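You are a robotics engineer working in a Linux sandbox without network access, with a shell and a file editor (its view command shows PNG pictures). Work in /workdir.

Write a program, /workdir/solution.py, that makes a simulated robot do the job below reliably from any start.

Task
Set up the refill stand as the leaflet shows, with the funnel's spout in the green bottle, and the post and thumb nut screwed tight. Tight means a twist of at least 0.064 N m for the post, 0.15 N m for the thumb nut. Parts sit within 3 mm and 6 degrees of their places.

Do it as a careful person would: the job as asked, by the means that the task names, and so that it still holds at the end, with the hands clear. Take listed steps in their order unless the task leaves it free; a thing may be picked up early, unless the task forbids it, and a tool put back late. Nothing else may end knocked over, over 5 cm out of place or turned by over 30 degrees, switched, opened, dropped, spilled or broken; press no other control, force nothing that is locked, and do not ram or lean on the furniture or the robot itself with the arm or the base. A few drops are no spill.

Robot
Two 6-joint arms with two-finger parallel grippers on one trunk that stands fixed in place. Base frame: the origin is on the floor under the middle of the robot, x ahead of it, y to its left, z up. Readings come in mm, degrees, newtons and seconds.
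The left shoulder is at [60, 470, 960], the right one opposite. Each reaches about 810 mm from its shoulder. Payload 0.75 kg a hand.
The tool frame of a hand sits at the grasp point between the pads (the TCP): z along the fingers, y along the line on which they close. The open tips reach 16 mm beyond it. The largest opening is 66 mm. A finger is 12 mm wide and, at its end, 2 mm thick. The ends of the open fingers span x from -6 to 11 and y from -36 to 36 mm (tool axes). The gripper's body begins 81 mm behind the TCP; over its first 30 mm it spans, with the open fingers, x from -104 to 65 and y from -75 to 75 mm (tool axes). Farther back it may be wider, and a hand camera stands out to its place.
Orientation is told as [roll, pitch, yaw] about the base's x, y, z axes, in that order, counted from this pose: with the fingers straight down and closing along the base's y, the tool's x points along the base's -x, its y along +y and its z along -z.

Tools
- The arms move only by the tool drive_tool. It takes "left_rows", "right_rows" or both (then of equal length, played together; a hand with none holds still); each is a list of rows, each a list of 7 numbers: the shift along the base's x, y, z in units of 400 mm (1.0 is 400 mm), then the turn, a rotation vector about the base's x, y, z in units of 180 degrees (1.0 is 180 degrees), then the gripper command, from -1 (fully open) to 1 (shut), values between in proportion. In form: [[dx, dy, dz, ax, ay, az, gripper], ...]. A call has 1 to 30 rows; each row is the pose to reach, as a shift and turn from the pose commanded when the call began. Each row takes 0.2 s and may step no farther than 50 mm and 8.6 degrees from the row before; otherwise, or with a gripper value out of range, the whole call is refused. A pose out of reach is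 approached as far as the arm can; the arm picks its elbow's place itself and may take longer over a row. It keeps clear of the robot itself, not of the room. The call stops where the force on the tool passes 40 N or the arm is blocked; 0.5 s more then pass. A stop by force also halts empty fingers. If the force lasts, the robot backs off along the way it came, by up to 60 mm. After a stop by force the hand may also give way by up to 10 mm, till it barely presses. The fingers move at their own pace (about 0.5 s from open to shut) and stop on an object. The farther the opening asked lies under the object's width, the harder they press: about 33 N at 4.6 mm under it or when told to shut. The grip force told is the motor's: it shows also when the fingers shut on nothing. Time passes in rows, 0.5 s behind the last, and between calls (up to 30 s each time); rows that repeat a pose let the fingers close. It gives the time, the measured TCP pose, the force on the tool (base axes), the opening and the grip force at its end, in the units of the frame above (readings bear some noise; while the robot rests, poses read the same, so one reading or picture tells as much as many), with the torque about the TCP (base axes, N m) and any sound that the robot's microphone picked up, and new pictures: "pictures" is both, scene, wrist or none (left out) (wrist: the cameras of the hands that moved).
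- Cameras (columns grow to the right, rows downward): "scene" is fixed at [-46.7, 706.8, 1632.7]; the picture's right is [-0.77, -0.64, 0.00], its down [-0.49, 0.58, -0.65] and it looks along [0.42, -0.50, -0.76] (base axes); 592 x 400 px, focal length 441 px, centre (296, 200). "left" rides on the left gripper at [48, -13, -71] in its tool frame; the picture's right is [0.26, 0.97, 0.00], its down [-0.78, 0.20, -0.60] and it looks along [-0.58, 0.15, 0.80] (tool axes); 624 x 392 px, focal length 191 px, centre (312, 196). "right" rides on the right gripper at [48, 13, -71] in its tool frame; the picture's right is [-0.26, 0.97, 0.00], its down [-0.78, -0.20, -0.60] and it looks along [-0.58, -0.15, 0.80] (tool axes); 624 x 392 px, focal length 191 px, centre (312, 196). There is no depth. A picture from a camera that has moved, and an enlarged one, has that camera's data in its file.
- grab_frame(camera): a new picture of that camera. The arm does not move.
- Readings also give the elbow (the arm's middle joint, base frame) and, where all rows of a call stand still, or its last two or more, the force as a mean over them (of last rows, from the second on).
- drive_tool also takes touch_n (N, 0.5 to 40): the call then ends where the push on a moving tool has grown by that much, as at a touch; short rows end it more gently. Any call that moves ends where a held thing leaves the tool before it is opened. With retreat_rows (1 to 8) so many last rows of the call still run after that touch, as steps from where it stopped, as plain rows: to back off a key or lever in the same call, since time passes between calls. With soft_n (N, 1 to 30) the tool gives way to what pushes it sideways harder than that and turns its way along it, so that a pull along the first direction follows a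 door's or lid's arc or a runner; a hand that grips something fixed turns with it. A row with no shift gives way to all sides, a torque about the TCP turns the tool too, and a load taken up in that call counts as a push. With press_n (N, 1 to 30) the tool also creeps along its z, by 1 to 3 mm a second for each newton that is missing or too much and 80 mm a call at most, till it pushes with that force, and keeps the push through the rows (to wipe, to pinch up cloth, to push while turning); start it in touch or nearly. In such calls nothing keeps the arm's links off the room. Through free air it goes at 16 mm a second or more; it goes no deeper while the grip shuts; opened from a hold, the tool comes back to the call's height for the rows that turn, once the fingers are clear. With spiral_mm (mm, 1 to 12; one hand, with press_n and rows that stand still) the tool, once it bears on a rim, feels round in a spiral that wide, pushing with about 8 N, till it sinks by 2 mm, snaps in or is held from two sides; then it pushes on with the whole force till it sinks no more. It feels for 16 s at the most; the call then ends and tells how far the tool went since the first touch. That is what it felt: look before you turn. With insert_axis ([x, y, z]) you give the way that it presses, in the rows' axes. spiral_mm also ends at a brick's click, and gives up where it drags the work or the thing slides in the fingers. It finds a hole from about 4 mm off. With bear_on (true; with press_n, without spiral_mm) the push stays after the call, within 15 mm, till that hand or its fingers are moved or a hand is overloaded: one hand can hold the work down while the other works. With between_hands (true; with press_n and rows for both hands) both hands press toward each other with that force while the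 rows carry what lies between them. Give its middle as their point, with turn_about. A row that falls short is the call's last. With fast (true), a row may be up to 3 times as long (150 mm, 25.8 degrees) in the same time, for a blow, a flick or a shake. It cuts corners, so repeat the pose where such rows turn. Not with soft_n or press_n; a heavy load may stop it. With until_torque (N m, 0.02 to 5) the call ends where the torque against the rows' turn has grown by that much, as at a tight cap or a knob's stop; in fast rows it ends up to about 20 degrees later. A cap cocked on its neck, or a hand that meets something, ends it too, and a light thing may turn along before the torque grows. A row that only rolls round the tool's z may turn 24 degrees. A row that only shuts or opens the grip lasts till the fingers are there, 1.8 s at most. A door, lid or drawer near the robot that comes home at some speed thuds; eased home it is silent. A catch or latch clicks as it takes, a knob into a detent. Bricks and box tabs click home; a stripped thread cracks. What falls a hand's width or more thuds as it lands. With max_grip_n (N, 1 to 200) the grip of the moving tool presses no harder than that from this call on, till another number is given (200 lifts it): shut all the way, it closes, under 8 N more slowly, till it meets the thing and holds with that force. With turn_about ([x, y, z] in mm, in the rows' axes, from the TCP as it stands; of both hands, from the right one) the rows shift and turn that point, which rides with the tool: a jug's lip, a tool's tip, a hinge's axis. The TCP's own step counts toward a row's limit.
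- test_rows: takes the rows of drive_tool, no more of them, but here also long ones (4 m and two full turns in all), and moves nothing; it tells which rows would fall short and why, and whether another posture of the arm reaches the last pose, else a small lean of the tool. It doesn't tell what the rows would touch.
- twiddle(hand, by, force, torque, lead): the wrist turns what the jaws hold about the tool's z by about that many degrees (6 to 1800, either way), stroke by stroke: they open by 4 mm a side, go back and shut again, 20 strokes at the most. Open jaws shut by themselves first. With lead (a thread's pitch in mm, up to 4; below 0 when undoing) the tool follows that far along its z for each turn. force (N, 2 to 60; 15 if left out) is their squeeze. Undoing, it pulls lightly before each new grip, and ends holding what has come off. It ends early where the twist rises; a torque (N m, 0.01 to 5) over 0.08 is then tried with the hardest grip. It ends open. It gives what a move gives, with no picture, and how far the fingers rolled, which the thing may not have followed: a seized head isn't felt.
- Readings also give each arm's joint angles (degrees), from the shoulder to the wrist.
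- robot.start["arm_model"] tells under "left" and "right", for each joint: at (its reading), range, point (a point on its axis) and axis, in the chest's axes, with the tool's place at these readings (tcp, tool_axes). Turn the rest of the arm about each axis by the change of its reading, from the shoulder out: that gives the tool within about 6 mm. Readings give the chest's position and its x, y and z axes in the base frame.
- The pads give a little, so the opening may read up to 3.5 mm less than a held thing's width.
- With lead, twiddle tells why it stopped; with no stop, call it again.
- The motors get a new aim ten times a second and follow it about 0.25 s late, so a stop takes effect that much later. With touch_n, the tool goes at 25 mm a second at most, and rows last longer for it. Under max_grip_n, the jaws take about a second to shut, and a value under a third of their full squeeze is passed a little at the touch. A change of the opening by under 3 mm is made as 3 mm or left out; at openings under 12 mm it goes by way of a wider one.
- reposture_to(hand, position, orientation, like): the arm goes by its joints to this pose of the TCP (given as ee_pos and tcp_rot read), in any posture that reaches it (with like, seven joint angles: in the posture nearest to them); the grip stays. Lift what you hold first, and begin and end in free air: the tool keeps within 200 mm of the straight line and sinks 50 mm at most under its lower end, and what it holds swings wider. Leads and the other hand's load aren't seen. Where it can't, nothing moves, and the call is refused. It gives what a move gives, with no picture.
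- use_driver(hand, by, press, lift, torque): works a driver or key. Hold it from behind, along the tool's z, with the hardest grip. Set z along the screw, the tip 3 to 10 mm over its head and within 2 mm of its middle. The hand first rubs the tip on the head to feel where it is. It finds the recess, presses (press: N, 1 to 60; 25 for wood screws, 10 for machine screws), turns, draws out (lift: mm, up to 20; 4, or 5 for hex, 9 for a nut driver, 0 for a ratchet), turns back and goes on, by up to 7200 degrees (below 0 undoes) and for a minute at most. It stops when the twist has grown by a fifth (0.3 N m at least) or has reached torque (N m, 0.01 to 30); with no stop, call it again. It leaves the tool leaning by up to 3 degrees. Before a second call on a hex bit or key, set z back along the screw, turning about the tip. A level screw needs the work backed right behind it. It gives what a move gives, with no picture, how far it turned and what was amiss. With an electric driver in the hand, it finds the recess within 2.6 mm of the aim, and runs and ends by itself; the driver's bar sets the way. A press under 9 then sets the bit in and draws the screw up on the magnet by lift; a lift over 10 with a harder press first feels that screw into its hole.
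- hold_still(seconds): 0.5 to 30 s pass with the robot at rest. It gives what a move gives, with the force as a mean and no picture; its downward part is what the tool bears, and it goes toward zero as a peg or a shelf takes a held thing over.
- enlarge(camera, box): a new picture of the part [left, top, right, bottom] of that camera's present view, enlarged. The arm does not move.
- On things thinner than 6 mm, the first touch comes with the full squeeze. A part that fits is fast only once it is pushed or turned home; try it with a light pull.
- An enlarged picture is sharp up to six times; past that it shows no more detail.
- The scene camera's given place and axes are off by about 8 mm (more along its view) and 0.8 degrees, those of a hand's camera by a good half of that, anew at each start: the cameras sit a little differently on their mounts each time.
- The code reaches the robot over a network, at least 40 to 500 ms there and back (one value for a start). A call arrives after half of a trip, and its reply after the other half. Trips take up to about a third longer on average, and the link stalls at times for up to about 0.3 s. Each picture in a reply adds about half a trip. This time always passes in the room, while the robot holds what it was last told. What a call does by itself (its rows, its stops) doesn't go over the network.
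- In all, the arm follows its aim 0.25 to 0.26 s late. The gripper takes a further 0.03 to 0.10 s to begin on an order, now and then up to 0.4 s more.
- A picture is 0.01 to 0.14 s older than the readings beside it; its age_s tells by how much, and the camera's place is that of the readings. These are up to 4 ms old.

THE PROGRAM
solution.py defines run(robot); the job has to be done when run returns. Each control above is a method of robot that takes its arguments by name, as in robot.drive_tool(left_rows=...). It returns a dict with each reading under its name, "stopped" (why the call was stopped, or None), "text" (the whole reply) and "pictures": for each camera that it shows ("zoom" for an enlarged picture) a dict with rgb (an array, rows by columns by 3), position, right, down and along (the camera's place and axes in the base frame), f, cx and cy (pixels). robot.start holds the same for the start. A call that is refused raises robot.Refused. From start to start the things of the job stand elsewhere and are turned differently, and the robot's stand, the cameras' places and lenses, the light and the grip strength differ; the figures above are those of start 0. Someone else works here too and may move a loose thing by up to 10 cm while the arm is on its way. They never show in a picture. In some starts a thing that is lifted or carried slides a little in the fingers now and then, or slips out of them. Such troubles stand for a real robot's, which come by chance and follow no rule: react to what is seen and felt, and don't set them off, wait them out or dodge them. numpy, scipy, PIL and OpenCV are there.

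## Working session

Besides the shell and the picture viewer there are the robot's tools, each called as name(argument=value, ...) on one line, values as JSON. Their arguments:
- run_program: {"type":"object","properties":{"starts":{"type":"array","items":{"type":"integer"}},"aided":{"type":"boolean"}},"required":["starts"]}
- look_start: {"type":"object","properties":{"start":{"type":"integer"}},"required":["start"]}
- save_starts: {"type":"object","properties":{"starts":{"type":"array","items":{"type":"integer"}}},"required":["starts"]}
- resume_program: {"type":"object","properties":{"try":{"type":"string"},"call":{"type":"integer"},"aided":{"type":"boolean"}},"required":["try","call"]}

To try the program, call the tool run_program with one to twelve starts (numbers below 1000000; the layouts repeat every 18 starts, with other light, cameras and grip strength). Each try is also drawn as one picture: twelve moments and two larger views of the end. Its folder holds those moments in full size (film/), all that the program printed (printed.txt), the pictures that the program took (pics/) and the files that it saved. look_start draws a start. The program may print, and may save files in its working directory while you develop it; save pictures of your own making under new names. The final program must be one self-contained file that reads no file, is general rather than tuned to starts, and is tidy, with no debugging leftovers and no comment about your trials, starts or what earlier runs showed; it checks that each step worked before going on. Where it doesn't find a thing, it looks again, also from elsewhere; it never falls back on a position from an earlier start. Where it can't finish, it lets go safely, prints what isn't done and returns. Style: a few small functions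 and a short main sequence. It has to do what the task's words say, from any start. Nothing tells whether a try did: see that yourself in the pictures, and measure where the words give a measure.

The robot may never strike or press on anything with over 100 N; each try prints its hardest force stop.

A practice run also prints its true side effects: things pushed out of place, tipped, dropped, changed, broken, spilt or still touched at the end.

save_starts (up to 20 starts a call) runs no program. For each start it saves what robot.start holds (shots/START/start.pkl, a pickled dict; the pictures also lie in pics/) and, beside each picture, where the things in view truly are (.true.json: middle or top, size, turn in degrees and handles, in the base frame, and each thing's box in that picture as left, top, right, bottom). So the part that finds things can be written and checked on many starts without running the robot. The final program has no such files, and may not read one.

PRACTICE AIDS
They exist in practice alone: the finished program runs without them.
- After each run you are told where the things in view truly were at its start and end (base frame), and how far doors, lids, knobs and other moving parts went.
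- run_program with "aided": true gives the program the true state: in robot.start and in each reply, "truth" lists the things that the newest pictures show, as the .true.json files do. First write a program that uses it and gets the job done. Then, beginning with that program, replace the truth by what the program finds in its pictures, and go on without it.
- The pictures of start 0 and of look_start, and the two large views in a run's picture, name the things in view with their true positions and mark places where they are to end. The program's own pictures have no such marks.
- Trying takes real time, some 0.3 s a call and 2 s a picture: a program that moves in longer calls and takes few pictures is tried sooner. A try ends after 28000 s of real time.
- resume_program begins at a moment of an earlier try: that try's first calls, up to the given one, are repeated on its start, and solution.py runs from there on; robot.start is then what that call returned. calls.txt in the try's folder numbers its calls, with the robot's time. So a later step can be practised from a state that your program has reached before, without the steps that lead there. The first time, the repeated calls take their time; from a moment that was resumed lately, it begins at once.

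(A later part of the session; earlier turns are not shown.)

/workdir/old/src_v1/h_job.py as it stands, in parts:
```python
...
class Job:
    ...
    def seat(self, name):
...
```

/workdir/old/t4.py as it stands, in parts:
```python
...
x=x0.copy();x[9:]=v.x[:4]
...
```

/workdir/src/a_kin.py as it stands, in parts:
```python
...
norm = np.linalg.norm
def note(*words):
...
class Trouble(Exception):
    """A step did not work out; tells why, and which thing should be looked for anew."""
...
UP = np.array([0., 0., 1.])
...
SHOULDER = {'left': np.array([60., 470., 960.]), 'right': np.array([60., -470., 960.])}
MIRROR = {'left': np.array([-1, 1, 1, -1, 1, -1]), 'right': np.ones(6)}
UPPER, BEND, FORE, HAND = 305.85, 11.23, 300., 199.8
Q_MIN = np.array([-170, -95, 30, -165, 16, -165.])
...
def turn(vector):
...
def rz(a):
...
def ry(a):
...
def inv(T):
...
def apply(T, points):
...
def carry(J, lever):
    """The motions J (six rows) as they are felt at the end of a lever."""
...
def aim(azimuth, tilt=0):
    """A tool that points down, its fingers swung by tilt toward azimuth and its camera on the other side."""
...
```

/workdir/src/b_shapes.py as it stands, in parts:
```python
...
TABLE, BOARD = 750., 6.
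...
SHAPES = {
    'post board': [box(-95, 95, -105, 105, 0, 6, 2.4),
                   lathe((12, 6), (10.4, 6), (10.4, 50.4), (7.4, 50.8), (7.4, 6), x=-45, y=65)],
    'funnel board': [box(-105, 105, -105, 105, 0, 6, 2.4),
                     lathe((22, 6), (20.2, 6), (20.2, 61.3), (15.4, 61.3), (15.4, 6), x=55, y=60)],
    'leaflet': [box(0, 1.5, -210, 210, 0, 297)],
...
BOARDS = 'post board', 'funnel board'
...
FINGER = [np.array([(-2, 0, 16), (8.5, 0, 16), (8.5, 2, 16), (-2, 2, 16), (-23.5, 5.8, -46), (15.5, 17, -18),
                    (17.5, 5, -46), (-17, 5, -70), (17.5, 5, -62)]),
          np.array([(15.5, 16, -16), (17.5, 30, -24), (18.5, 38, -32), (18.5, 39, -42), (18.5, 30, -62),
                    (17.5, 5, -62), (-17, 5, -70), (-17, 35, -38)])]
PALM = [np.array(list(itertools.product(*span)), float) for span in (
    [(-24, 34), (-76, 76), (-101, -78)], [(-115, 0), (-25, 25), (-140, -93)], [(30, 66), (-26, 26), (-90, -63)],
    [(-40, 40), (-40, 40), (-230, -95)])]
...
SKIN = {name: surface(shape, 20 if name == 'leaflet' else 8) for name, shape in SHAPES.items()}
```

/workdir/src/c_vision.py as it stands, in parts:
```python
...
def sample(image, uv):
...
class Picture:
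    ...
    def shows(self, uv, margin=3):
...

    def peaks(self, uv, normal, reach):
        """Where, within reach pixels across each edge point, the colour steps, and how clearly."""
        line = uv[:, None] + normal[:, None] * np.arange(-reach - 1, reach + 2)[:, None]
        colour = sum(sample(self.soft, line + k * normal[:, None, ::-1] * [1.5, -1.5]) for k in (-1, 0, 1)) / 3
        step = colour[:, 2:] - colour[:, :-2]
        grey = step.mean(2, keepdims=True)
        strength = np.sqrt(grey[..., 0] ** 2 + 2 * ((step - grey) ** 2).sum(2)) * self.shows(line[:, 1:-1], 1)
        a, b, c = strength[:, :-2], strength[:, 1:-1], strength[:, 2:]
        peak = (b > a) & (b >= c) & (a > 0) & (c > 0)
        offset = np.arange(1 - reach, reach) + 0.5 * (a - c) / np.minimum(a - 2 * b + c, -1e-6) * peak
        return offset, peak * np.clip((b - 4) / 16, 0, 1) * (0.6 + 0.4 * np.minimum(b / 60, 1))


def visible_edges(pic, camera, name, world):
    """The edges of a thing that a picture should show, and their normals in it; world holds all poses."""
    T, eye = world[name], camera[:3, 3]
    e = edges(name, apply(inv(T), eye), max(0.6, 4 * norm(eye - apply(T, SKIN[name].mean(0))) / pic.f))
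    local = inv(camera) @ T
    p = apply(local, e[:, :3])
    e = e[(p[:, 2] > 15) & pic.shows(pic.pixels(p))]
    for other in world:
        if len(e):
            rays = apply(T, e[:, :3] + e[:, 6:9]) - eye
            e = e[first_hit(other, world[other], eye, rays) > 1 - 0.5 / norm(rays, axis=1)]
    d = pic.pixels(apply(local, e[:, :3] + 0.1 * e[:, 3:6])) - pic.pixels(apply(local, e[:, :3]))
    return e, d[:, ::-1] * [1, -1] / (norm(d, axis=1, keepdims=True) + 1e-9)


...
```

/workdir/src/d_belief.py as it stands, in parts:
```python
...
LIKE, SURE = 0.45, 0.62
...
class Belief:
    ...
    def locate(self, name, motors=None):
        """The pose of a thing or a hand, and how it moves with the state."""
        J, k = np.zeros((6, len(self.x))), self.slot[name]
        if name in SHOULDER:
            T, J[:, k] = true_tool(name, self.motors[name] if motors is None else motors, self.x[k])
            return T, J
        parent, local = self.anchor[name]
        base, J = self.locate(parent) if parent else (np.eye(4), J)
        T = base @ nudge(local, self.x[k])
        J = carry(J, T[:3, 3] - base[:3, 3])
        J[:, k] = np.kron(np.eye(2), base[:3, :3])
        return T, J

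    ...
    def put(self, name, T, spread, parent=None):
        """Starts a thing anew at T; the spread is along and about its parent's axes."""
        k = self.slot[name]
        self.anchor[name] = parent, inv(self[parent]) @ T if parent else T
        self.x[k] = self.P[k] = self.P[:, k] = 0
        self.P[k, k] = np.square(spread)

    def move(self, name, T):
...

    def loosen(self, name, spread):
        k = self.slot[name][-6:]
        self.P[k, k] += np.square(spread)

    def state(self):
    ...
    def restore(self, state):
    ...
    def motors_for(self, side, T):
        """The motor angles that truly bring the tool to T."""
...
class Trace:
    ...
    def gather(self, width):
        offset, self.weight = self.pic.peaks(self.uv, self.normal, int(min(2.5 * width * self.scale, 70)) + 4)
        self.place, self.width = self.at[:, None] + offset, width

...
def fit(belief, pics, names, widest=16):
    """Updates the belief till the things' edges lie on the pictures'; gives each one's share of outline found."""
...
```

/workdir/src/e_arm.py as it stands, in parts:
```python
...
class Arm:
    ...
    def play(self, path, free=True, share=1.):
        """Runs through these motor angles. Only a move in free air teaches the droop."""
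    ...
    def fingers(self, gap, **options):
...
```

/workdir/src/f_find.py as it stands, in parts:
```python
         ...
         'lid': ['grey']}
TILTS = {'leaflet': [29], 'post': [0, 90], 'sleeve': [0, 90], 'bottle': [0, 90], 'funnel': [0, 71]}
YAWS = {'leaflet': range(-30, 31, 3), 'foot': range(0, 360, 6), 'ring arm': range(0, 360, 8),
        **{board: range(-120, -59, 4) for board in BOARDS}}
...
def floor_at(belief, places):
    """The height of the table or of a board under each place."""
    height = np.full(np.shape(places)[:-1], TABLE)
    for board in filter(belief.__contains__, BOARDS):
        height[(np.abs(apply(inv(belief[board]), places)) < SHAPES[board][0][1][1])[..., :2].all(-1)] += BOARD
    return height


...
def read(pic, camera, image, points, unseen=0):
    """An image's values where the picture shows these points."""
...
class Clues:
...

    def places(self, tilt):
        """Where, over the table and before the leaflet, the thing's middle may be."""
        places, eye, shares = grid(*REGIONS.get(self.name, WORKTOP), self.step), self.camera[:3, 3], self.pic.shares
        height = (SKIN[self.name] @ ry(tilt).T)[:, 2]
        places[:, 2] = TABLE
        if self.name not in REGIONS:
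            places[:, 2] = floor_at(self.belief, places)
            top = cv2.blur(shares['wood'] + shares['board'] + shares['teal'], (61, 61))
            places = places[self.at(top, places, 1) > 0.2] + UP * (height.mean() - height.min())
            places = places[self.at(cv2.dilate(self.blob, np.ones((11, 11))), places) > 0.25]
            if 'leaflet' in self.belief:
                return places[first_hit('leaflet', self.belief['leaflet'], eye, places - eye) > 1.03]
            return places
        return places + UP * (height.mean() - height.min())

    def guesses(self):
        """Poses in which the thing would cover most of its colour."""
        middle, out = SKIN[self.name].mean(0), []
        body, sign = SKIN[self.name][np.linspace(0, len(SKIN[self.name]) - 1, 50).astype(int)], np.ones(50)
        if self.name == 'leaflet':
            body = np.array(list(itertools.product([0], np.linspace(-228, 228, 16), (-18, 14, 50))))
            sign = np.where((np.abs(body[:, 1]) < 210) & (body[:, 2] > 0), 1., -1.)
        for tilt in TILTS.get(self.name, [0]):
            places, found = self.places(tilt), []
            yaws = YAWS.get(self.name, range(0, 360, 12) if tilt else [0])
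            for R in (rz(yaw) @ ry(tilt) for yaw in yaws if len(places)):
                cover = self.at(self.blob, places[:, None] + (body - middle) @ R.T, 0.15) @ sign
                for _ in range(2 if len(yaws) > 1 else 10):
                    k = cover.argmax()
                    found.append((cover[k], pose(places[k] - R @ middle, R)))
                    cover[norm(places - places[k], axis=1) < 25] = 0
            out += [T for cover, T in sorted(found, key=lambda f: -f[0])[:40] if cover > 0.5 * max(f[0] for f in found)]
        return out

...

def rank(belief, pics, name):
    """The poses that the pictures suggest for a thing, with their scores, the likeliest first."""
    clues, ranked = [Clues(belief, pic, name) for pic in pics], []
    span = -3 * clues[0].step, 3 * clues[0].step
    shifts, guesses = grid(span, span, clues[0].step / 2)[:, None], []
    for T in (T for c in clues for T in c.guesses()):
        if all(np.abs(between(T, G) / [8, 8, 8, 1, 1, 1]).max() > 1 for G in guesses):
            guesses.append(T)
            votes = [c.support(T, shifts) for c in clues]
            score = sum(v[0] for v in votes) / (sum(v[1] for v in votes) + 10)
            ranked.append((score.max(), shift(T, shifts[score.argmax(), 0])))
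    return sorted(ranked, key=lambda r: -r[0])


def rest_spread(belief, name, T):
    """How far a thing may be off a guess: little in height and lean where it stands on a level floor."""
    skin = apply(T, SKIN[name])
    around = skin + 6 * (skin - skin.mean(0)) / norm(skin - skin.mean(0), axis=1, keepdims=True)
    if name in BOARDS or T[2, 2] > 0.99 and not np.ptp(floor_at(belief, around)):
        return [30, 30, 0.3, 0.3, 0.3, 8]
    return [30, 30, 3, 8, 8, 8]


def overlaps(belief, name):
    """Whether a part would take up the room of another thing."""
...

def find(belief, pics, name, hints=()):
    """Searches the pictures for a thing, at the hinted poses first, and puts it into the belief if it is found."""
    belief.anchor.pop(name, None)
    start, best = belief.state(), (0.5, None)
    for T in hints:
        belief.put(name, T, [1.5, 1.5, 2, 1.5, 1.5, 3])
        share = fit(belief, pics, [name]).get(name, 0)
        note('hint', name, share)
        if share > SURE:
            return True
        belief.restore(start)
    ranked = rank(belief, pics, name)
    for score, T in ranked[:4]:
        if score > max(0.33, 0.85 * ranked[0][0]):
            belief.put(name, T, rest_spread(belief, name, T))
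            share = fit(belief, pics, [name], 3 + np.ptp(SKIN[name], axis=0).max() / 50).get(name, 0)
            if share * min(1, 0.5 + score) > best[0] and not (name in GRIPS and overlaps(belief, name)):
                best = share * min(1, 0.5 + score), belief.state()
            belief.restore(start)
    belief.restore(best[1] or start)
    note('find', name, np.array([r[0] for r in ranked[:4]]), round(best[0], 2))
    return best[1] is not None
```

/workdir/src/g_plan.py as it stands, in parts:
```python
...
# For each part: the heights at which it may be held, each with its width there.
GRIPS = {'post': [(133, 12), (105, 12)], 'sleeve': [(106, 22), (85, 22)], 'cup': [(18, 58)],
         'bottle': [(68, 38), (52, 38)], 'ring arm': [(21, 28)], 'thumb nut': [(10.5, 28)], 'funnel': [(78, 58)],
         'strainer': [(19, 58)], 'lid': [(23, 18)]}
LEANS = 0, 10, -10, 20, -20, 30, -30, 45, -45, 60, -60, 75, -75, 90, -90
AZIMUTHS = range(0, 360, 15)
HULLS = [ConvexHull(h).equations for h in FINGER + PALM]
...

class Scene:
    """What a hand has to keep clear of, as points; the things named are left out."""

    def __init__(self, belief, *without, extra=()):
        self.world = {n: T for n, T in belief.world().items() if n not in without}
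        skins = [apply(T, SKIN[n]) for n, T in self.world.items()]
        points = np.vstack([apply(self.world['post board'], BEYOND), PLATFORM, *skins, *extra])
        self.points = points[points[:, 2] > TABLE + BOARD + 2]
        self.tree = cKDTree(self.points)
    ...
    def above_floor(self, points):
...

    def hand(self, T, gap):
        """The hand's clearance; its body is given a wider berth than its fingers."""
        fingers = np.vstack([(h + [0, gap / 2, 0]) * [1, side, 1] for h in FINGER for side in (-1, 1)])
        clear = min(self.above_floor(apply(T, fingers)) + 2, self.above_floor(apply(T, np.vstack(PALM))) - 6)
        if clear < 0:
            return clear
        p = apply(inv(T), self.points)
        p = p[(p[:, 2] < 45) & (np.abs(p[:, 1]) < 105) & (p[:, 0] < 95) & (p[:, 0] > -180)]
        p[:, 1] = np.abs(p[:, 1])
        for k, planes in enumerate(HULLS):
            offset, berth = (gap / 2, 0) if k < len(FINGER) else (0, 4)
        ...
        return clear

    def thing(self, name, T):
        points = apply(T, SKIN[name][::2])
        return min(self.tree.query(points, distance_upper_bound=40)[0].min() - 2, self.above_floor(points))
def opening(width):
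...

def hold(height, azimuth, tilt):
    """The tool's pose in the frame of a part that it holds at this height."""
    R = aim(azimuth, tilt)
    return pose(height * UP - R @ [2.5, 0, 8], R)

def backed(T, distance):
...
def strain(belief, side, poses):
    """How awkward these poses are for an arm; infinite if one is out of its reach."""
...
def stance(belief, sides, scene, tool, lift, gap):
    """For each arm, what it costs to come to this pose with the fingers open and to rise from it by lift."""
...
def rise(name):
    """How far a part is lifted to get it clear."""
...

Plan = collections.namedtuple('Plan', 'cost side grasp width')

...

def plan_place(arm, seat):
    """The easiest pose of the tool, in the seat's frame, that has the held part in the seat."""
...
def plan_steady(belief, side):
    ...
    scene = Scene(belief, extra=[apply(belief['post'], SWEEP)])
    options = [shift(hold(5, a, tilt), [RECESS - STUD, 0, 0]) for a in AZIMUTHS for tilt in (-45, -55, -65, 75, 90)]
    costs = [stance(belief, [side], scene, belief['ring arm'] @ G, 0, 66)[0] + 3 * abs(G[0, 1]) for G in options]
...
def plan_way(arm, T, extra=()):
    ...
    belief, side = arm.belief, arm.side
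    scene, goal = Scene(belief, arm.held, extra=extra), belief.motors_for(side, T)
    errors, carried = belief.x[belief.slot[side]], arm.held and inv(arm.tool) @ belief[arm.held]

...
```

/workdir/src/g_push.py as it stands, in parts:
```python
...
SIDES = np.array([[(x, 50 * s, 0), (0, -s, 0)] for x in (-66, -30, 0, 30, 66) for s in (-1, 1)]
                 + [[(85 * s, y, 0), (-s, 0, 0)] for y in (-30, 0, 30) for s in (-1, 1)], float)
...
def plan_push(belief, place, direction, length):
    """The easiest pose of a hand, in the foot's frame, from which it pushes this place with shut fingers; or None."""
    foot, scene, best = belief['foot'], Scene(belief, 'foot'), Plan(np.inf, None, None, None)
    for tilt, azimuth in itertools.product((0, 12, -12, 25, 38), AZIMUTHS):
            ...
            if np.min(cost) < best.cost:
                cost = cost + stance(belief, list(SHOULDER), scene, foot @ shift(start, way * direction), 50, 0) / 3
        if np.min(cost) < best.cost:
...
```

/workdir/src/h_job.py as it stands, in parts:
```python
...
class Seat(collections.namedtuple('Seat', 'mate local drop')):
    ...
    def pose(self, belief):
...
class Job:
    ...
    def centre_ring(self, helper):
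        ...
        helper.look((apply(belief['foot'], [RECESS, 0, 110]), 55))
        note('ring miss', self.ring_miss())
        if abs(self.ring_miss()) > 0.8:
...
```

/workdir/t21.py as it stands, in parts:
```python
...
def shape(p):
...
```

```bash
cd /workdir && python3 - <<'E'
s=open('src/c_vision.py').read()
a=s.index('    def peaks(');b=s.index('def visible_edges')
new='''    def peaks(self, uv, normal, reach):
        """Where, within reach pixels across each edge point, the colour steps, and how clearly; a mesh counts little."""
        line = uv[:, None] + normal[:, None] * np.arange(-reach - 1, reach + 2)[:, None]
        along = normal[:, None, ::-1] * [1, -1] * (2.5 if self.f > 330 else 1)
        colour = sum(sample(self.soft, line + k * along) for k in range(-2, 3)) / 5
        step = colour[:, 2:] - colour[:, :-2]
        grey = step.mean(2, keepdims=True)
        strength = np.sqrt(grey[..., 0] ** 2 + 2 * ((step - grey) ** 2).sum(2)) * self.shows(line[:, 1:-1], 1)
        a, b, c = strength[:, :-2], strength[:, 1:-1], strength[:, 2:]
        peak = (b > a) & (b >= c) & (a > 0) & (c > 0)
        offset = np.arange(1 - reach, reach) + 0.5 * (a - c) / np.minimum(a - 2 * b + c, -1e-6) * peak
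        weight = peak * np.clip((b - 2.5) / 10, 0, 1) * (0.6 + 0.4 * np.minimum(b / 60, 1))
        crowd = cv2.boxFilter(weight, -1, (25, 1), normalize=False, borderType=cv2.BORDER_CONSTANT)
        return offset, weight / np.maximum(1, crowd / 2.7) ** 3


'''
open('src/c_vision.py','w').write(s[:a]+new+s[b:])
from tools.sub import sub
sub('d','int(min(2.5 * width * self.scale, 70)) + 4','int(min(2.5 * width * self.scale, 62)) + 12')
E
for s in 0 1 16; do echo == $s; python3 tools/lg.py 021:$s 0 9999 'STEP screw|ring miss|stroke|twist|regrip|steady' | cut -c1-110 | awk '{printf "%s | ", $0} /twist/{print ""}' | sed 's/ring miss/rm/g; s/stroke True/sT/g; s/regrip/rg/g' | fold -w 240; echo; done
```

```text
== 0
483 STEP screw post | 503 rg 0.77 [-0.31 0.05 4.11] | 506 sT 149.9 [0.22 -0.37 -0.] [0.21, 0.11, 0.04] | 515 rg 0.57 [-0.39 0.07 3.19] | 518 sT 150.0 [-0.37 -0.63 -0.] [0.16, 0.19, 0.01] | 527 rg 0.57 [-0.4 0.08 2.09] | 530 sT 149.9 [-0.48 
-0.54 -0.] [0.03, 0.2, 0.02] | 537 rg 0.45 [-0.42 0.09 0.94] | 540 stroke False 35.5 [-0.46 -0.6 -0.] [0.1, -0.11, 0.01] | 546 rg 0.40 [-0.45 0.12 0.92] | 554 twist [0.1 0.1 0.15] | 
1001 STEP screw thumb nut | 1013 steady 5.97 | 1029 rm -1.17 | 1039 rg 0.55 [-0.75 1.12 8.19] | 1042 sT 147.7 [0.38 -0.03 0.] [-0.13, -0.28, 0.03] | 1047 rm 0.14 | 1054 rg 1.09 [-0.74 1.1 7.01] | 1057 sT 147.7 [0.26 0.09 0.] [-0.1, -0.25, 0
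.01] | 1062 rm 0.64 | 1069 rg 1.11 [-0.76 1.11 5.56] | 1072 sT 147.7 [0.4 0.09 0.] [-0.24, -0.16, 0.04] | 1077 rm 1.21 | 1084 rg 0.59 [-0.78 1.12 5.27] | 1087 sT 148.1 [0.27 -0.27 0.] [-0.18, 0.04, 0.03] | 1092 rm -0.11 | 1099 rg 0.71 [-0.7
7 1.12 4.49] | 1102 sT 147.8 [0.55 -0.26 0.] [-0.05, -0.24, 0] | 1107 rm 0.15 | 1114 rg 0.77 [-0.77 1.12 3.11] | 1117 sT 147.9 [0.3 -0.79 0.] [-0.1, -0.22, 0.03] | 1122 rm 0.26 | 1129 rg 1.43 [-0.77 1.13 1.73] | 1132 sT 147.5 [0.25 -0.82 0.
] [-0.22, -0.24, 0.07] | 1137 rm -0.48 | 1143 rg 0.19 [-0.76 1.13 1.] | 1146 stroke False -92.9 [0.15 -0.85 0.] [-0.39, 0.44, -0.12] | 1151 rm -0.46 | 1156 rg 0.39 [-0.76 1.13 0.54] | 1162 twist [0.13 0.49] | 
1169 rm -0.37 | 
== 1
182 STEP screw post | 204 rg 1.47 [-0.52 -0.08 4.52] | 207 sT 150.0 [-0.18 0.23 0.] [-0.08, 0, 0.04] | 215 rg 0.51 [-0.47 -0.06 3.42] | 218 sT 149.8 [-1.31 -1.79 0.] [0.06, -0.09, 0] | 225 rg 0.51 [-0.41 -0.06 2.37] | 228 sT 150.2 [-1.37 -1
.67 0.] [0.12, -0.16, 0.02] | 237 rg 1.59 [-0.36 -0.03 1.18] | 240 stroke False 37.6 [-1.5 -2.2 0.] [0.09, 0.02, -0.03] | 249 rg 1.87 [-0.35 -0.03 0.93] | 269 twist [0.06 0.06 0.1 0.12 0.06 0.02 0.09 0.09 0.02] | 
504 STEP screw thumb nut | 518 steady 3.43 | 536 rm -0.58 | 543 rg 1.22 [-0.76 0.3 7.37] | 546 sT 148.3 [-0.11 0.31 0.] [-0.12, 0, 0.02] | 551 rm -1.22 | 559 rg 0.52 [-0.75 0.26 8.37] | 562 sT 148.2 [-2.09 -3.34 0.] [-0.2, -0.06, 0.01] | 56
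7 rm 0.19 | 572 rg 0.48 [-0.74 0.25 8.06] | 575 sT 148.5 [-1.89 -3.61 -0.] [-0.19, -0.04, 0.03] | 580 rm 0.64 | 585 rg 0.57 [-0.72 0.25 5.] | 588 sT 148.3 [-3.02 -5.54 0.] [-0.22, -0.19, 0.05] | 593 rm 0.56 | 598 rg 0.57 [-0.74 0.21 3.62] |
 601 sT 148.6 [-3.18 -5.23 0.] [-0.22, -0.12, 0.04] | 606 rm 0.31 | 610 rg 0.49 [-0.74 0.18 2.62] | 613 sT 148.6 [-3.22 -5.22 0.] [-0.15, -0.05, 0.05] | 618 rm 0.20 | 625 rg 0.84 [-0.73 0.16 1.41] | 628 sT 148.3 [-3.46 -5.51 0.] [-0.22, -0.
12, 0.07] | 633 rm -0.48 | 638 rg 0.56 [-0.69 0.14 0.18] | 641 stroke False -64.7 [-3.66 -6.64 0.] [-0.11, 0.36, -0.18] | 646 rm -1.03 | 654 rg 0.59 [-0.79 0.07 0.34] | 662 twist [0.15 0.21 0.27] | 
669 rm -0.96 | 
== 16
370 STEP screw post | 391 rg 1.32 [-0.07 -0.02 4.7] | 394 sT 149.9 [-0.54 -0.33 0.] [0.01, -0.06, 0.04] | 402 rg 0.60 [-0.1 -0.02 3.73] | 405 sT 149.8 [-1.48 -2.46 0.] [0.03, -0.14, 0.03] | 412 rg 0.60 [-0.15 -0.01 2.7] | 415 sT 150.0 [-1.4
5 -2.45 0.] [0.07, -0.07, 0.06] | 424 rg 0.31 [-0.16 -0.01 1.68] | 427 stroke False 32.5 [-1.46 -2.5 0.] [0.11, -0.08, -0.05] | 435 rg 0.58 [-0.2 0.02 1.33] | 439 twist [0.15] | 
790 STEP screw thumb nut | 799 steady 4.25 | 819 rm 2.18 | 828 rg 2.37 [-0.56 1.1 8.6] | 831 sT 148.5 [0.06 -0.28 0.] [0.01, -0.22, 0.03] | 836 rm -3.50 | 845 rg 0.46 [-0.56 1.07 7.34] | 848 sT 148.3 [-2.64 -3.09 0.] [-0.04, -0.18, 0] | 853
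 rm -0.39 | 860 rg 1.31 [-0.55 1.05 6.35] | 863 sT 148.5 [-3.1 -3.06 0.] [-0.25, -0.08, 0.05] | 868 rm -0.01 | 875 rg 0.98 [-0.54 1.03 5.26] | 878 sT 148.3 [-3.13 -2.97 0.] [-0.08, -0.19, 0.01] | 883 rm 0.07 | 890 rg 2.58 [-0.51 1.02 4.28] 
| 893 sT 148.2 [-3.15 -2.92 0.] [-0.11, -0.27, 0.04] | 898 rm -0.35 | 905 rg 0.50 [-0.49 1.01 3.19] | 908 sT 148.2 [-3.78 -3.06 0.] [0.03, -0.31, 0.05] | 913 rm -0.44 | 920 rg 1.51 [-0.47 1.01 2.22] | 923 sT 148.2 [-4.34 -3.81 0.] [-0.07, -
0.26, 0.03] | 928 rm -0.62 | 935 rg 1.42 [-0.45 1. 1.2] | 938 stroke False -27.6 [-4.23 -3.51 0.] [0.02, -0.03, -0.16] | 943 rm -0.67 | 950 rg 0.39 [-0.44 0.97 0.88] | 958 twist [0.23 0.2 0.34] | 
965 rm -0.86 | 
```

```bash
cd /workdir && python3 - <<'E'
from tools.sub import sub
# ---- belief
sub('d','''        parent, local = self.anchor[name]
        base, J = self.locate(parent)''','''        if name not in self.anchor:
            raise Trouble('the %s is not found' % name, name)
        parent, local = self.anchor[name]
        base, J = self.locate(parent)''')
sub('d','''        self.P[k, k] = np.square(spread)
''','''        self.loosen(name, spread)
''')
sub('d','''    def loosen(self, name, spread):
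        k = self.slot[name][-6:]
        self.P[k, k] += np.square(spread)
''','''    def play(self, name, spread):
        """The six ways in which a thing may stray by this spread; in a hand, it turns about the pads."""
        parent, local = self.anchor.get(name, (None, None))
        return carry(np.diag(spread), local[:3, 3] - 8 * UP if parent in SHOULDER else np.zeros(3))

    def loosen(self, name, spread):
        k, ways = self.slot[name][-6:], self.play(name, spread)
        self.P[np.ix_(k, k)] += ways @ ways.T
''')
s=open('src/d_belief.py').read().rstrip()+'''


def search(belief, pics, name, spread):
    """Fits a thing from several starts round its believed pose. Gives the best score and state; changes nothing."""
    start, best, ways = belief.state(), (0, None), belief.play(name, spread).T[np.greater(spread, 3)]
    for seed in [np.zeros(6), *ways, *-ways]:
        if best[0] < 0.72:
            belief.loosen(name, spread)
            belief.x[belief.slot[name]] += 1.3 * seed
            best = max(best, (fit(belief, pics, [name], 6).get(name, 0), belief.state()), key=lambda b: b[0])
            belief.restore(start)
    return best


'''
open('src/d_belief.py','w').write(s)
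# ---- finding
sub('f',"""TILTS = {'leaflet': [29], 'post': [0, 90], 'sleeve': [0, 90], 'bottle': [0, 90], 'funnel': [0, 71]}
""","""# The ways in which things rest, as they are laid out and, besides, after a fall.
RESTS = {'leaflet': [ry(29)], 'bottle': [ry(0), ry(90)], 'funnel': [ry(0), ry(71)]}
FALLEN = {'post': [ry(90)], 'sleeve': [ry(90)], 'cup': [ry(90), ry(180)], 'thumb nut': [ry(90)], 'funnel': [ry(180)],
          'strainer': [ry(90), ry(180)], 'lid': [ry(138.5), ry(180)],
          'ring arm': [ry(pitch) @ turn([roll, 0, 0]) for pitch, roll in ((-6.6, 90), (-6.6, -90), (12.9, 180))]}
""")
sub('f','''    """The height of the table or of a board under each place."""
    height = np.full(np.shape(places)[:-1], TABLE)
    for board in filter(belief.__contains__, BOARDS):
        height[(np.abs(apply(inv(belief[board]), places)) < SHAPES[board][0][1][1])[..., :2].all(-1)] += BOARD
    return height''','''    """The height of the table, a board or the foot under each place."""
    height = np.full(np.shape(places)[:-1], TABLE)
    for slab in filter(belief.__contains__, (*BOARDS, 'foot')):
        corner = SHAPES[slab][0][1][1]
        height[(np.abs(apply(inv(belief[slab]), places)) < corner)[..., :2].all(-1)] = TABLE + corner[2]
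    return height''')
sub('f','''    def places(self, tilt):''','''    def places(self, rest):''')
sub('f','''(SKIN[self.name] @ ry(tilt).T)[:, 2]''','''SKIN[self.name] @ rest[2]''')
sub('f','''    def guesses(self):''','''    def guesses(self, rests):''')
sub('f','''        for tilt in TILTS.get(self.name, [0]):
            places, found = self.places(tilt), []
            yaws = YAWS.get(self.name, range(0, 360, 12) if tilt else [0])
            for R in (rz(yaw) @ ry(tilt) for yaw in yaws if len(places)):''','''        for rest in rests:
            places, found = self.places(rest), []
            yaws = YAWS.get(self.name, range(0, 360, 12) if abs(rest[2, 2]) < 0.99 else [0])
            for R in (rz(yaw) @ rest for yaw in yaws if len(places)):''')
sub('f','def rank(belief, pics, name):','def rank(belief, pics, name, rests):')
sub('f','c.guesses())','c.guesses(rests))')
sub('f',"if name in BOARDS or T[2, 2] > 0.99 and","if name in BOARDS or abs(T[2, 2]) > 0.99 and")
s=open('src/f_find.py').read()
a=s.index('def find(')
s=s[:a]+'''def find(belief, pics, name, hints=(), fallen=False):
    """Searches the pictures for a thing, round the hinted poses first, and puts it into the belief if it is found."""
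    belief.anchor.pop(name, None)
    start, best = belief.state(), (0.5, None)
    for T in hints:
        belief.put(name, T, np.full(6, 0.5))
        share, state = search(belief, pics, name, [2, 2, 3.5, 7, 7, 3] if fallen else [1.5, 1.5, 2, 1.5, 1.5, 3])
        note('hint', name, share)
        best = max(best, (share, state), key=lambda b: b[0])
        belief.restore(start)
    rests = RESTS.get(name, [ry(0)]) + FALLEN.get(name, []) * fallen
    ranked = rank(belief, pics, name, rests) if best[0] < SURE + 0.06 * fallen else []
    for score, T in ranked[:4 + 4 * fallen]:
        if score > max(0.33, 0.85 * ranked[0][0]):
            belief.put(name, T, rest_spread(belief, name, T))
            share = fit(belief, pics, [name], 3 + np.ptp(SKIN[name], axis=0).max() / 50).get(name, 0)
            if share * min(1, 0.5 + score) > best[0] and not (name in GRIPS and overlaps(belief, name)):
                best = share * min(1, 0.5 + score), belief.state()
            belief.restore(start)
    belief.restore(best[1] or start)
    note('find', name, np.array([r[0] for r in ranked[:4]]), round(best[0], 2))
    return best[0] * (best[1] is not None)


'''
open('src/f_find.py','w').write(s)
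E
cat t4.py | head -40; ls runs/021_start13/views*
```

```text
from dev import *
M=pickle.load(open('mounts.pkl','rb'))
ims=[]
for s in (map(int,sys.argv[1:]) if sys.argv[1:] else SURVEY):
    L=survey_log(s);TR={SH[t['name']]:t for l in L for t in l['truth'] if t['name'] in SH and 'size' in t}
    B=Belief();P=[];t0=time.time();out=[]
    for l in L:
        B.mount[l['side']]=M[s,l['side']];B.motors[l['side']]=l['q']
        P.append(Picture(l['shots'][0],l['side'],l['q']).mask_fingers(B.mount[l['side']],l['gap']))
    D={}
    for ps,b in ((P[:3],'post board'),(P[3:],'funnel board')):
        find(B,ps[:1],b);D[b]=B.dbg
        for p in (ps[2],ps[1]): observe(B,[p],[b])
    find(B,P[:3],'foot');D['foot']=B.dbg
    for p in P[3:]+P[2:3]: observe(B,[p],[n for n in B.anchor])
    for n in ('leaflet','cup','bottle','funnel','strainer','lid'): find(B,P[3:],n);D[n]=B.dbg
    for n in ('sleeve','ring arm','thumb nut'): find(B,P[:3],n);D[n]=B.dbg
    print(s,round(time.time()-t0))
    for n in D:
        if n not in B: print('   MISSING',n,D[n]);continue
        if n not in TR: continue
        mid=(SKIN[n].max(0)+SKIN[n].min(0))/2;T=B[n]
        d=apply(T,mid)-(TR[n]['centre'] if n!='leaflet' else apply(truth_pose(TR[n]),mid))
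        if n=='post board': d0=d
        yaw=wrap(bearing(T[:,0])-TR[n]['yaw']) if n in('foot','ring arm')+BOARDS else 0
        tl=angle(T[:3,2],UP)-TR[n]['tilt']-22*(n=='leaflet')
        if norm(d-d0)>12 or abs(yaw)>4 or abs(tl)>6 or D[n][1]<.58 or n=='post board': print('  ',n,d,round(yaw),round(tl),np.array(D[n][0]),round(D[n][1],2))
runs/021_start13/views0015.pkl
runs/021_start13/views0028.pkl
runs/021_start13/views0034.pkl
runs/021_start13/views0055.pkl
runs/021_start13/views0484.pkl
runs/021_start13/views0497.pkl
runs/021_start13/views0792.pkl
runs/021_start13/views0806.pkl
runs/021_start13/views0819.pkl
runs/021_start13/views0832.pkl
runs/021_start13/views0845.pkl
```

```bash
cd /workdir && sed -i 's/def play(self, name, spread)/def strays(self, name, spread)/; s/self\.play(name, spread)/self.strays(name, spread)/; s/belief\.play(name, spread)/belief.strays(name, spread)/' src/d_belief.py && python3 - <<'E'
from tools.sub import sub
sub('g_plan','''GRIPS = {'post': [(133, 12), (105, 12)], 'sleeve': [(106, 22), (85, 22)], 'cup': [(18, 58)],
         'bottle': [(68, 38), (52, 38)], 'ring arm': [(21, 28)], 'thumb nut': [(10.5, 28)], 'funnel': [(78, 58)],
         'strainer': [(19, 58)], 'lid': [(23, 18)]}
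''','''GRIPS = {'post': [(131, 12), (103, 12), (50, 12)], 'sleeve': [(106, 22), (85, 22), (40, 22)], 'cup': [(18, 58), (6, 58)],
         'bottle': [(68, 38), (52, 38), (22, 38)], 'ring arm': [(21, 28), (9, 28)], 'thumb nut': [(10.5, 28), (4, 28)],
         'funnel': [(78, 58), (41, 29.6)], 'strainer': [(19, 58), (4, 52)], 'lid': [(22.5, 18), (2, 46.6)]}
''')
sub('g_plan','''class Scene:''','''def hand_hulls(gap):
    return [(hull + [0, gap / 2, 0]) * [1, side, 1] for hull in FINGER for side in (-1, 1)] + PALM


def hand_skin(T, gap):
    """Points all over a hand."""
    return apply(T, np.vstack([np.linspace(a, b, int(norm(b - a) / 14) + 2)
                               for hull in hand_hulls(gap) for a, b in itertools.combinations(hull, 2)]))


def hand_room(T, gap, points):
    """How clear a hand is of these points; its body is given a wider berth than its fingers."""
    p, room = apply(inv(T), points), 99
    p = p[(p[:, 2] < 45) & (np.abs(p[:, 1]) < 105) & (p[:, 0] < 95) & (p[:, 0] > -180)]
    p[:, 1] = np.abs(p[:, 1])
    for k, planes in enumerate(HULLS):
        offset, berth = (gap / 2, 0) if k < len(FINGER) else (0, 4)
        outside = planes[:, :3] @ p.T + (planes[:, 3] - planes[:, 1] * offset)[:, None]
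        room = min(room, outside.max(0).min(initial=99) - berth)
    return room


class Scene:''')
s=open('src/g_plan.py').read()
a=s.index('    def hand(self, T, gap):');b=s.index('    def thing(')
s=s[:a]+'''    def hand(self, T, gap):
        hulls = [apply(T, hull) for hull in hand_hulls(gap)]
        clear = min(self.above_floor(np.vstack(hulls[:4])) + 2, self.above_floor(np.vstack(hulls[4:])) - 6)
        return clear if clear < 0 else min(clear, hand_room(T, gap, self.points))

'''+s[b:]
s=s.replace('''def hold(height, azimuth, tilt):
    """The tool's pose in the frame of a part that it holds at this height."""
    R = aim(azimuth, tilt)
    return pose(height * UP - R @ [2.5, 0, 8], R)''','''def hold(height, width, azimuth, tilt):
    """The tool's pose in the frame of a part that it holds at this height; a thin part is held by the very tips."""
    R = aim(azimuth, tilt)
    return pose(height * UP - R @ [2.5, 0, max(8, 19 - width / 2)], R)''')
s=s.replace("hold(5, a, tilt)","hold(5, 46, a, tilt)")
a=s.index("Plan = collections");b=s.index('def plan_place(')
s=s[:a]+'''Plan = collections.namedtuple('Plan', 'cost side grasp width giver meeting', defaults=[None] * 5)


def grasp_costs(belief, name, T, lift, grips, leans):
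    """For each lean and grip: its own cost, its width, its grasps all round, and what each costs each arm at T."""
    scene = Scene(belief, name, extra=[apply(T, SKIN[name])])
    for tilt, (k, (height, width)) in itertools.product(leans, enumerate(grips)):
        grasps = [hold(height, width, azimuth, tilt) for azimuth in AZIMUTHS]
        costs = np.array([stance(belief, SIDES, scene, T @ G, lift, opening(width)) for G in grasps])
        yield abs(tilt) / 12 + 2 * k + 2 * (tilt < 0), width, grasps, costs


def seat_costs(belief, name, seat):
    """The same in a seat, into which a round part goes at any turn."""
    for own, width, grasps, costs in grasp_costs(belief, name, seat.pose(belief), seat.drop + 15, GRIPS[name][:-1], LEANS):
        yield own, width, grasps, costs if name == 'ring arm' else np.tile(costs.min(0), (len(costs), 1))


def plan_move(belief, name, start, seat):
    """The easiest way for one hand to take a part from start and lower it into a seat; or None."""
    best, picks = Plan(np.inf), grasp_costs(belief, name, start, rise(name), GRIPS[name][:-1], LEANS)
    for (own, width, grasps, place), pick in zip(seat_costs(belief, name, seat), picks):
        cost = own + pick[3] + place
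        a, s = np.unravel_index(cost.argmin(), cost.shape)
        best = min(best, Plan(cost.min(), SIDES[s], grasps[a], width), key=lambda plan: plan.cost)
        if own > best.cost:
            break
    return best if best.side else None


def plan_meeting(belief, name, giver, taker):
    """What it costs the hands to meet in the air on a part with these grasps, and the giver's pose there."""
    scene, best, across = Scene(belief, name), (np.inf, None), -np.sign(SHOULDER[giver.side][1])
    for place, azimuth, tilt, roll in itertools.product([(310, 0, 1020), (350, 0, 1130)], (60, 90, 120), (30, 60, 90),
                                                        range(0, 360, 30)):
        give = pose(place, aim(across * azimuth, tilt) @ rz(roll))
        take = give @ inv(giver.grasp) @ taker.grasp
        if (give[1, 2] - take[1, 2]) * across > 1:
            cost = sum(strain(belief, p.side, [T, backed(T, 55)]) for p, T in ((giver, give), (taker, take)))
            if cost < best[0] and min(scene.hand(T, 66) for T in (give, take)) > 15:
                best = cost, give
    return best


def plan_relay(belief, name, start, seat):
    """A way for one hand to take a part from start and pass it to the other, which lowers it into a seat; or None."""
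    def plans(options, k):
        return [Plan(own * k + costs[a, s], SIDES[s], grasps[a], width)
                for own, width, grasps, costs in options for a, s in zip(*np.nonzero(costs < np.inf))]

    givers = plans(grasp_costs(belief, name, start, rise(name), GRIPS[name], range(-165, 181, 15)), 0)
    takers, pairs = plans(seat_costs(belief, name, seat), 1), []
    for giver in sorted(givers, key=lambda p: p.cost + 8 * p.grasp[2, 2] * -1)[:40:2]:
        skin = np.vstack([hand_skin(giver.grasp, gap) for gap in (giver.width, opening(giver.width))])
        for taker in takers:
            facing = giver.grasp[:3, 2] @ taker.grasp[:3, 2]
            if taker.side != giver.side and facing < 0.1:
                pairs.append((giver.cost + taker.cost + 8 * facing, giver, taker, skin))
    found = []
    for cost, giver, taker, skin in sorted(pairs, key=lambda pair: pair[0]):
        if len(found) < 12 and all(hand_room(backed(taker.grasp, back), gap, skin) > 7
                                   for back, gap in ((0, taker.width), (0, opening(taker.width)), (25, 66))):
            extra, meeting = plan_meeting(belief, name, giver, taker)
            found.append(taker._replace(cost=cost + extra, giver=giver, meeting=meeting))
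    return min((plan for plan in found if plan.cost < np.inf), key=lambda plan: plan.cost, default=None)


'''+s[b:]
s=s.replace("p.cost + 8 * p.grasp[2, 2] * -1","p.cost - 8 * p.grasp[2, 2]")
s=s.replace('''    scene, goal = Scene(belief, arm.held, extra=extra), belief.motors_for(side, T)
''','''    other = hand_skin(belief[OTHER[side]], 50)
    scene, goal = Scene(belief, arm.held, extra=[other, *extra]), belief.motors_for(side, T)
''')
open('src/g_plan.py','w').write(s)
s=open('src/g_push.py').read().replace('SIDES','FLANKS').replace('list(SHOULDER)','SIDES').replace('Plan(np.inf, None, None, None)','Plan(np.inf)')
open('src/g_push.py','w').write(s)
sub('a',"MIRROR = {'left': np.array([-1, 1, 1, -1, 1, -1]), 'right': np.ones(6)}\n","SIDES, OTHER = ('left', 'right'), {'left': 'right', 'right': 'left'}\n")
E
grep -n MIRROR src/*.py; grep -n "SIDES" src/h_job.py
```

```text
136:        belief, (place, direction) = self.belief, SIDES[side]
```

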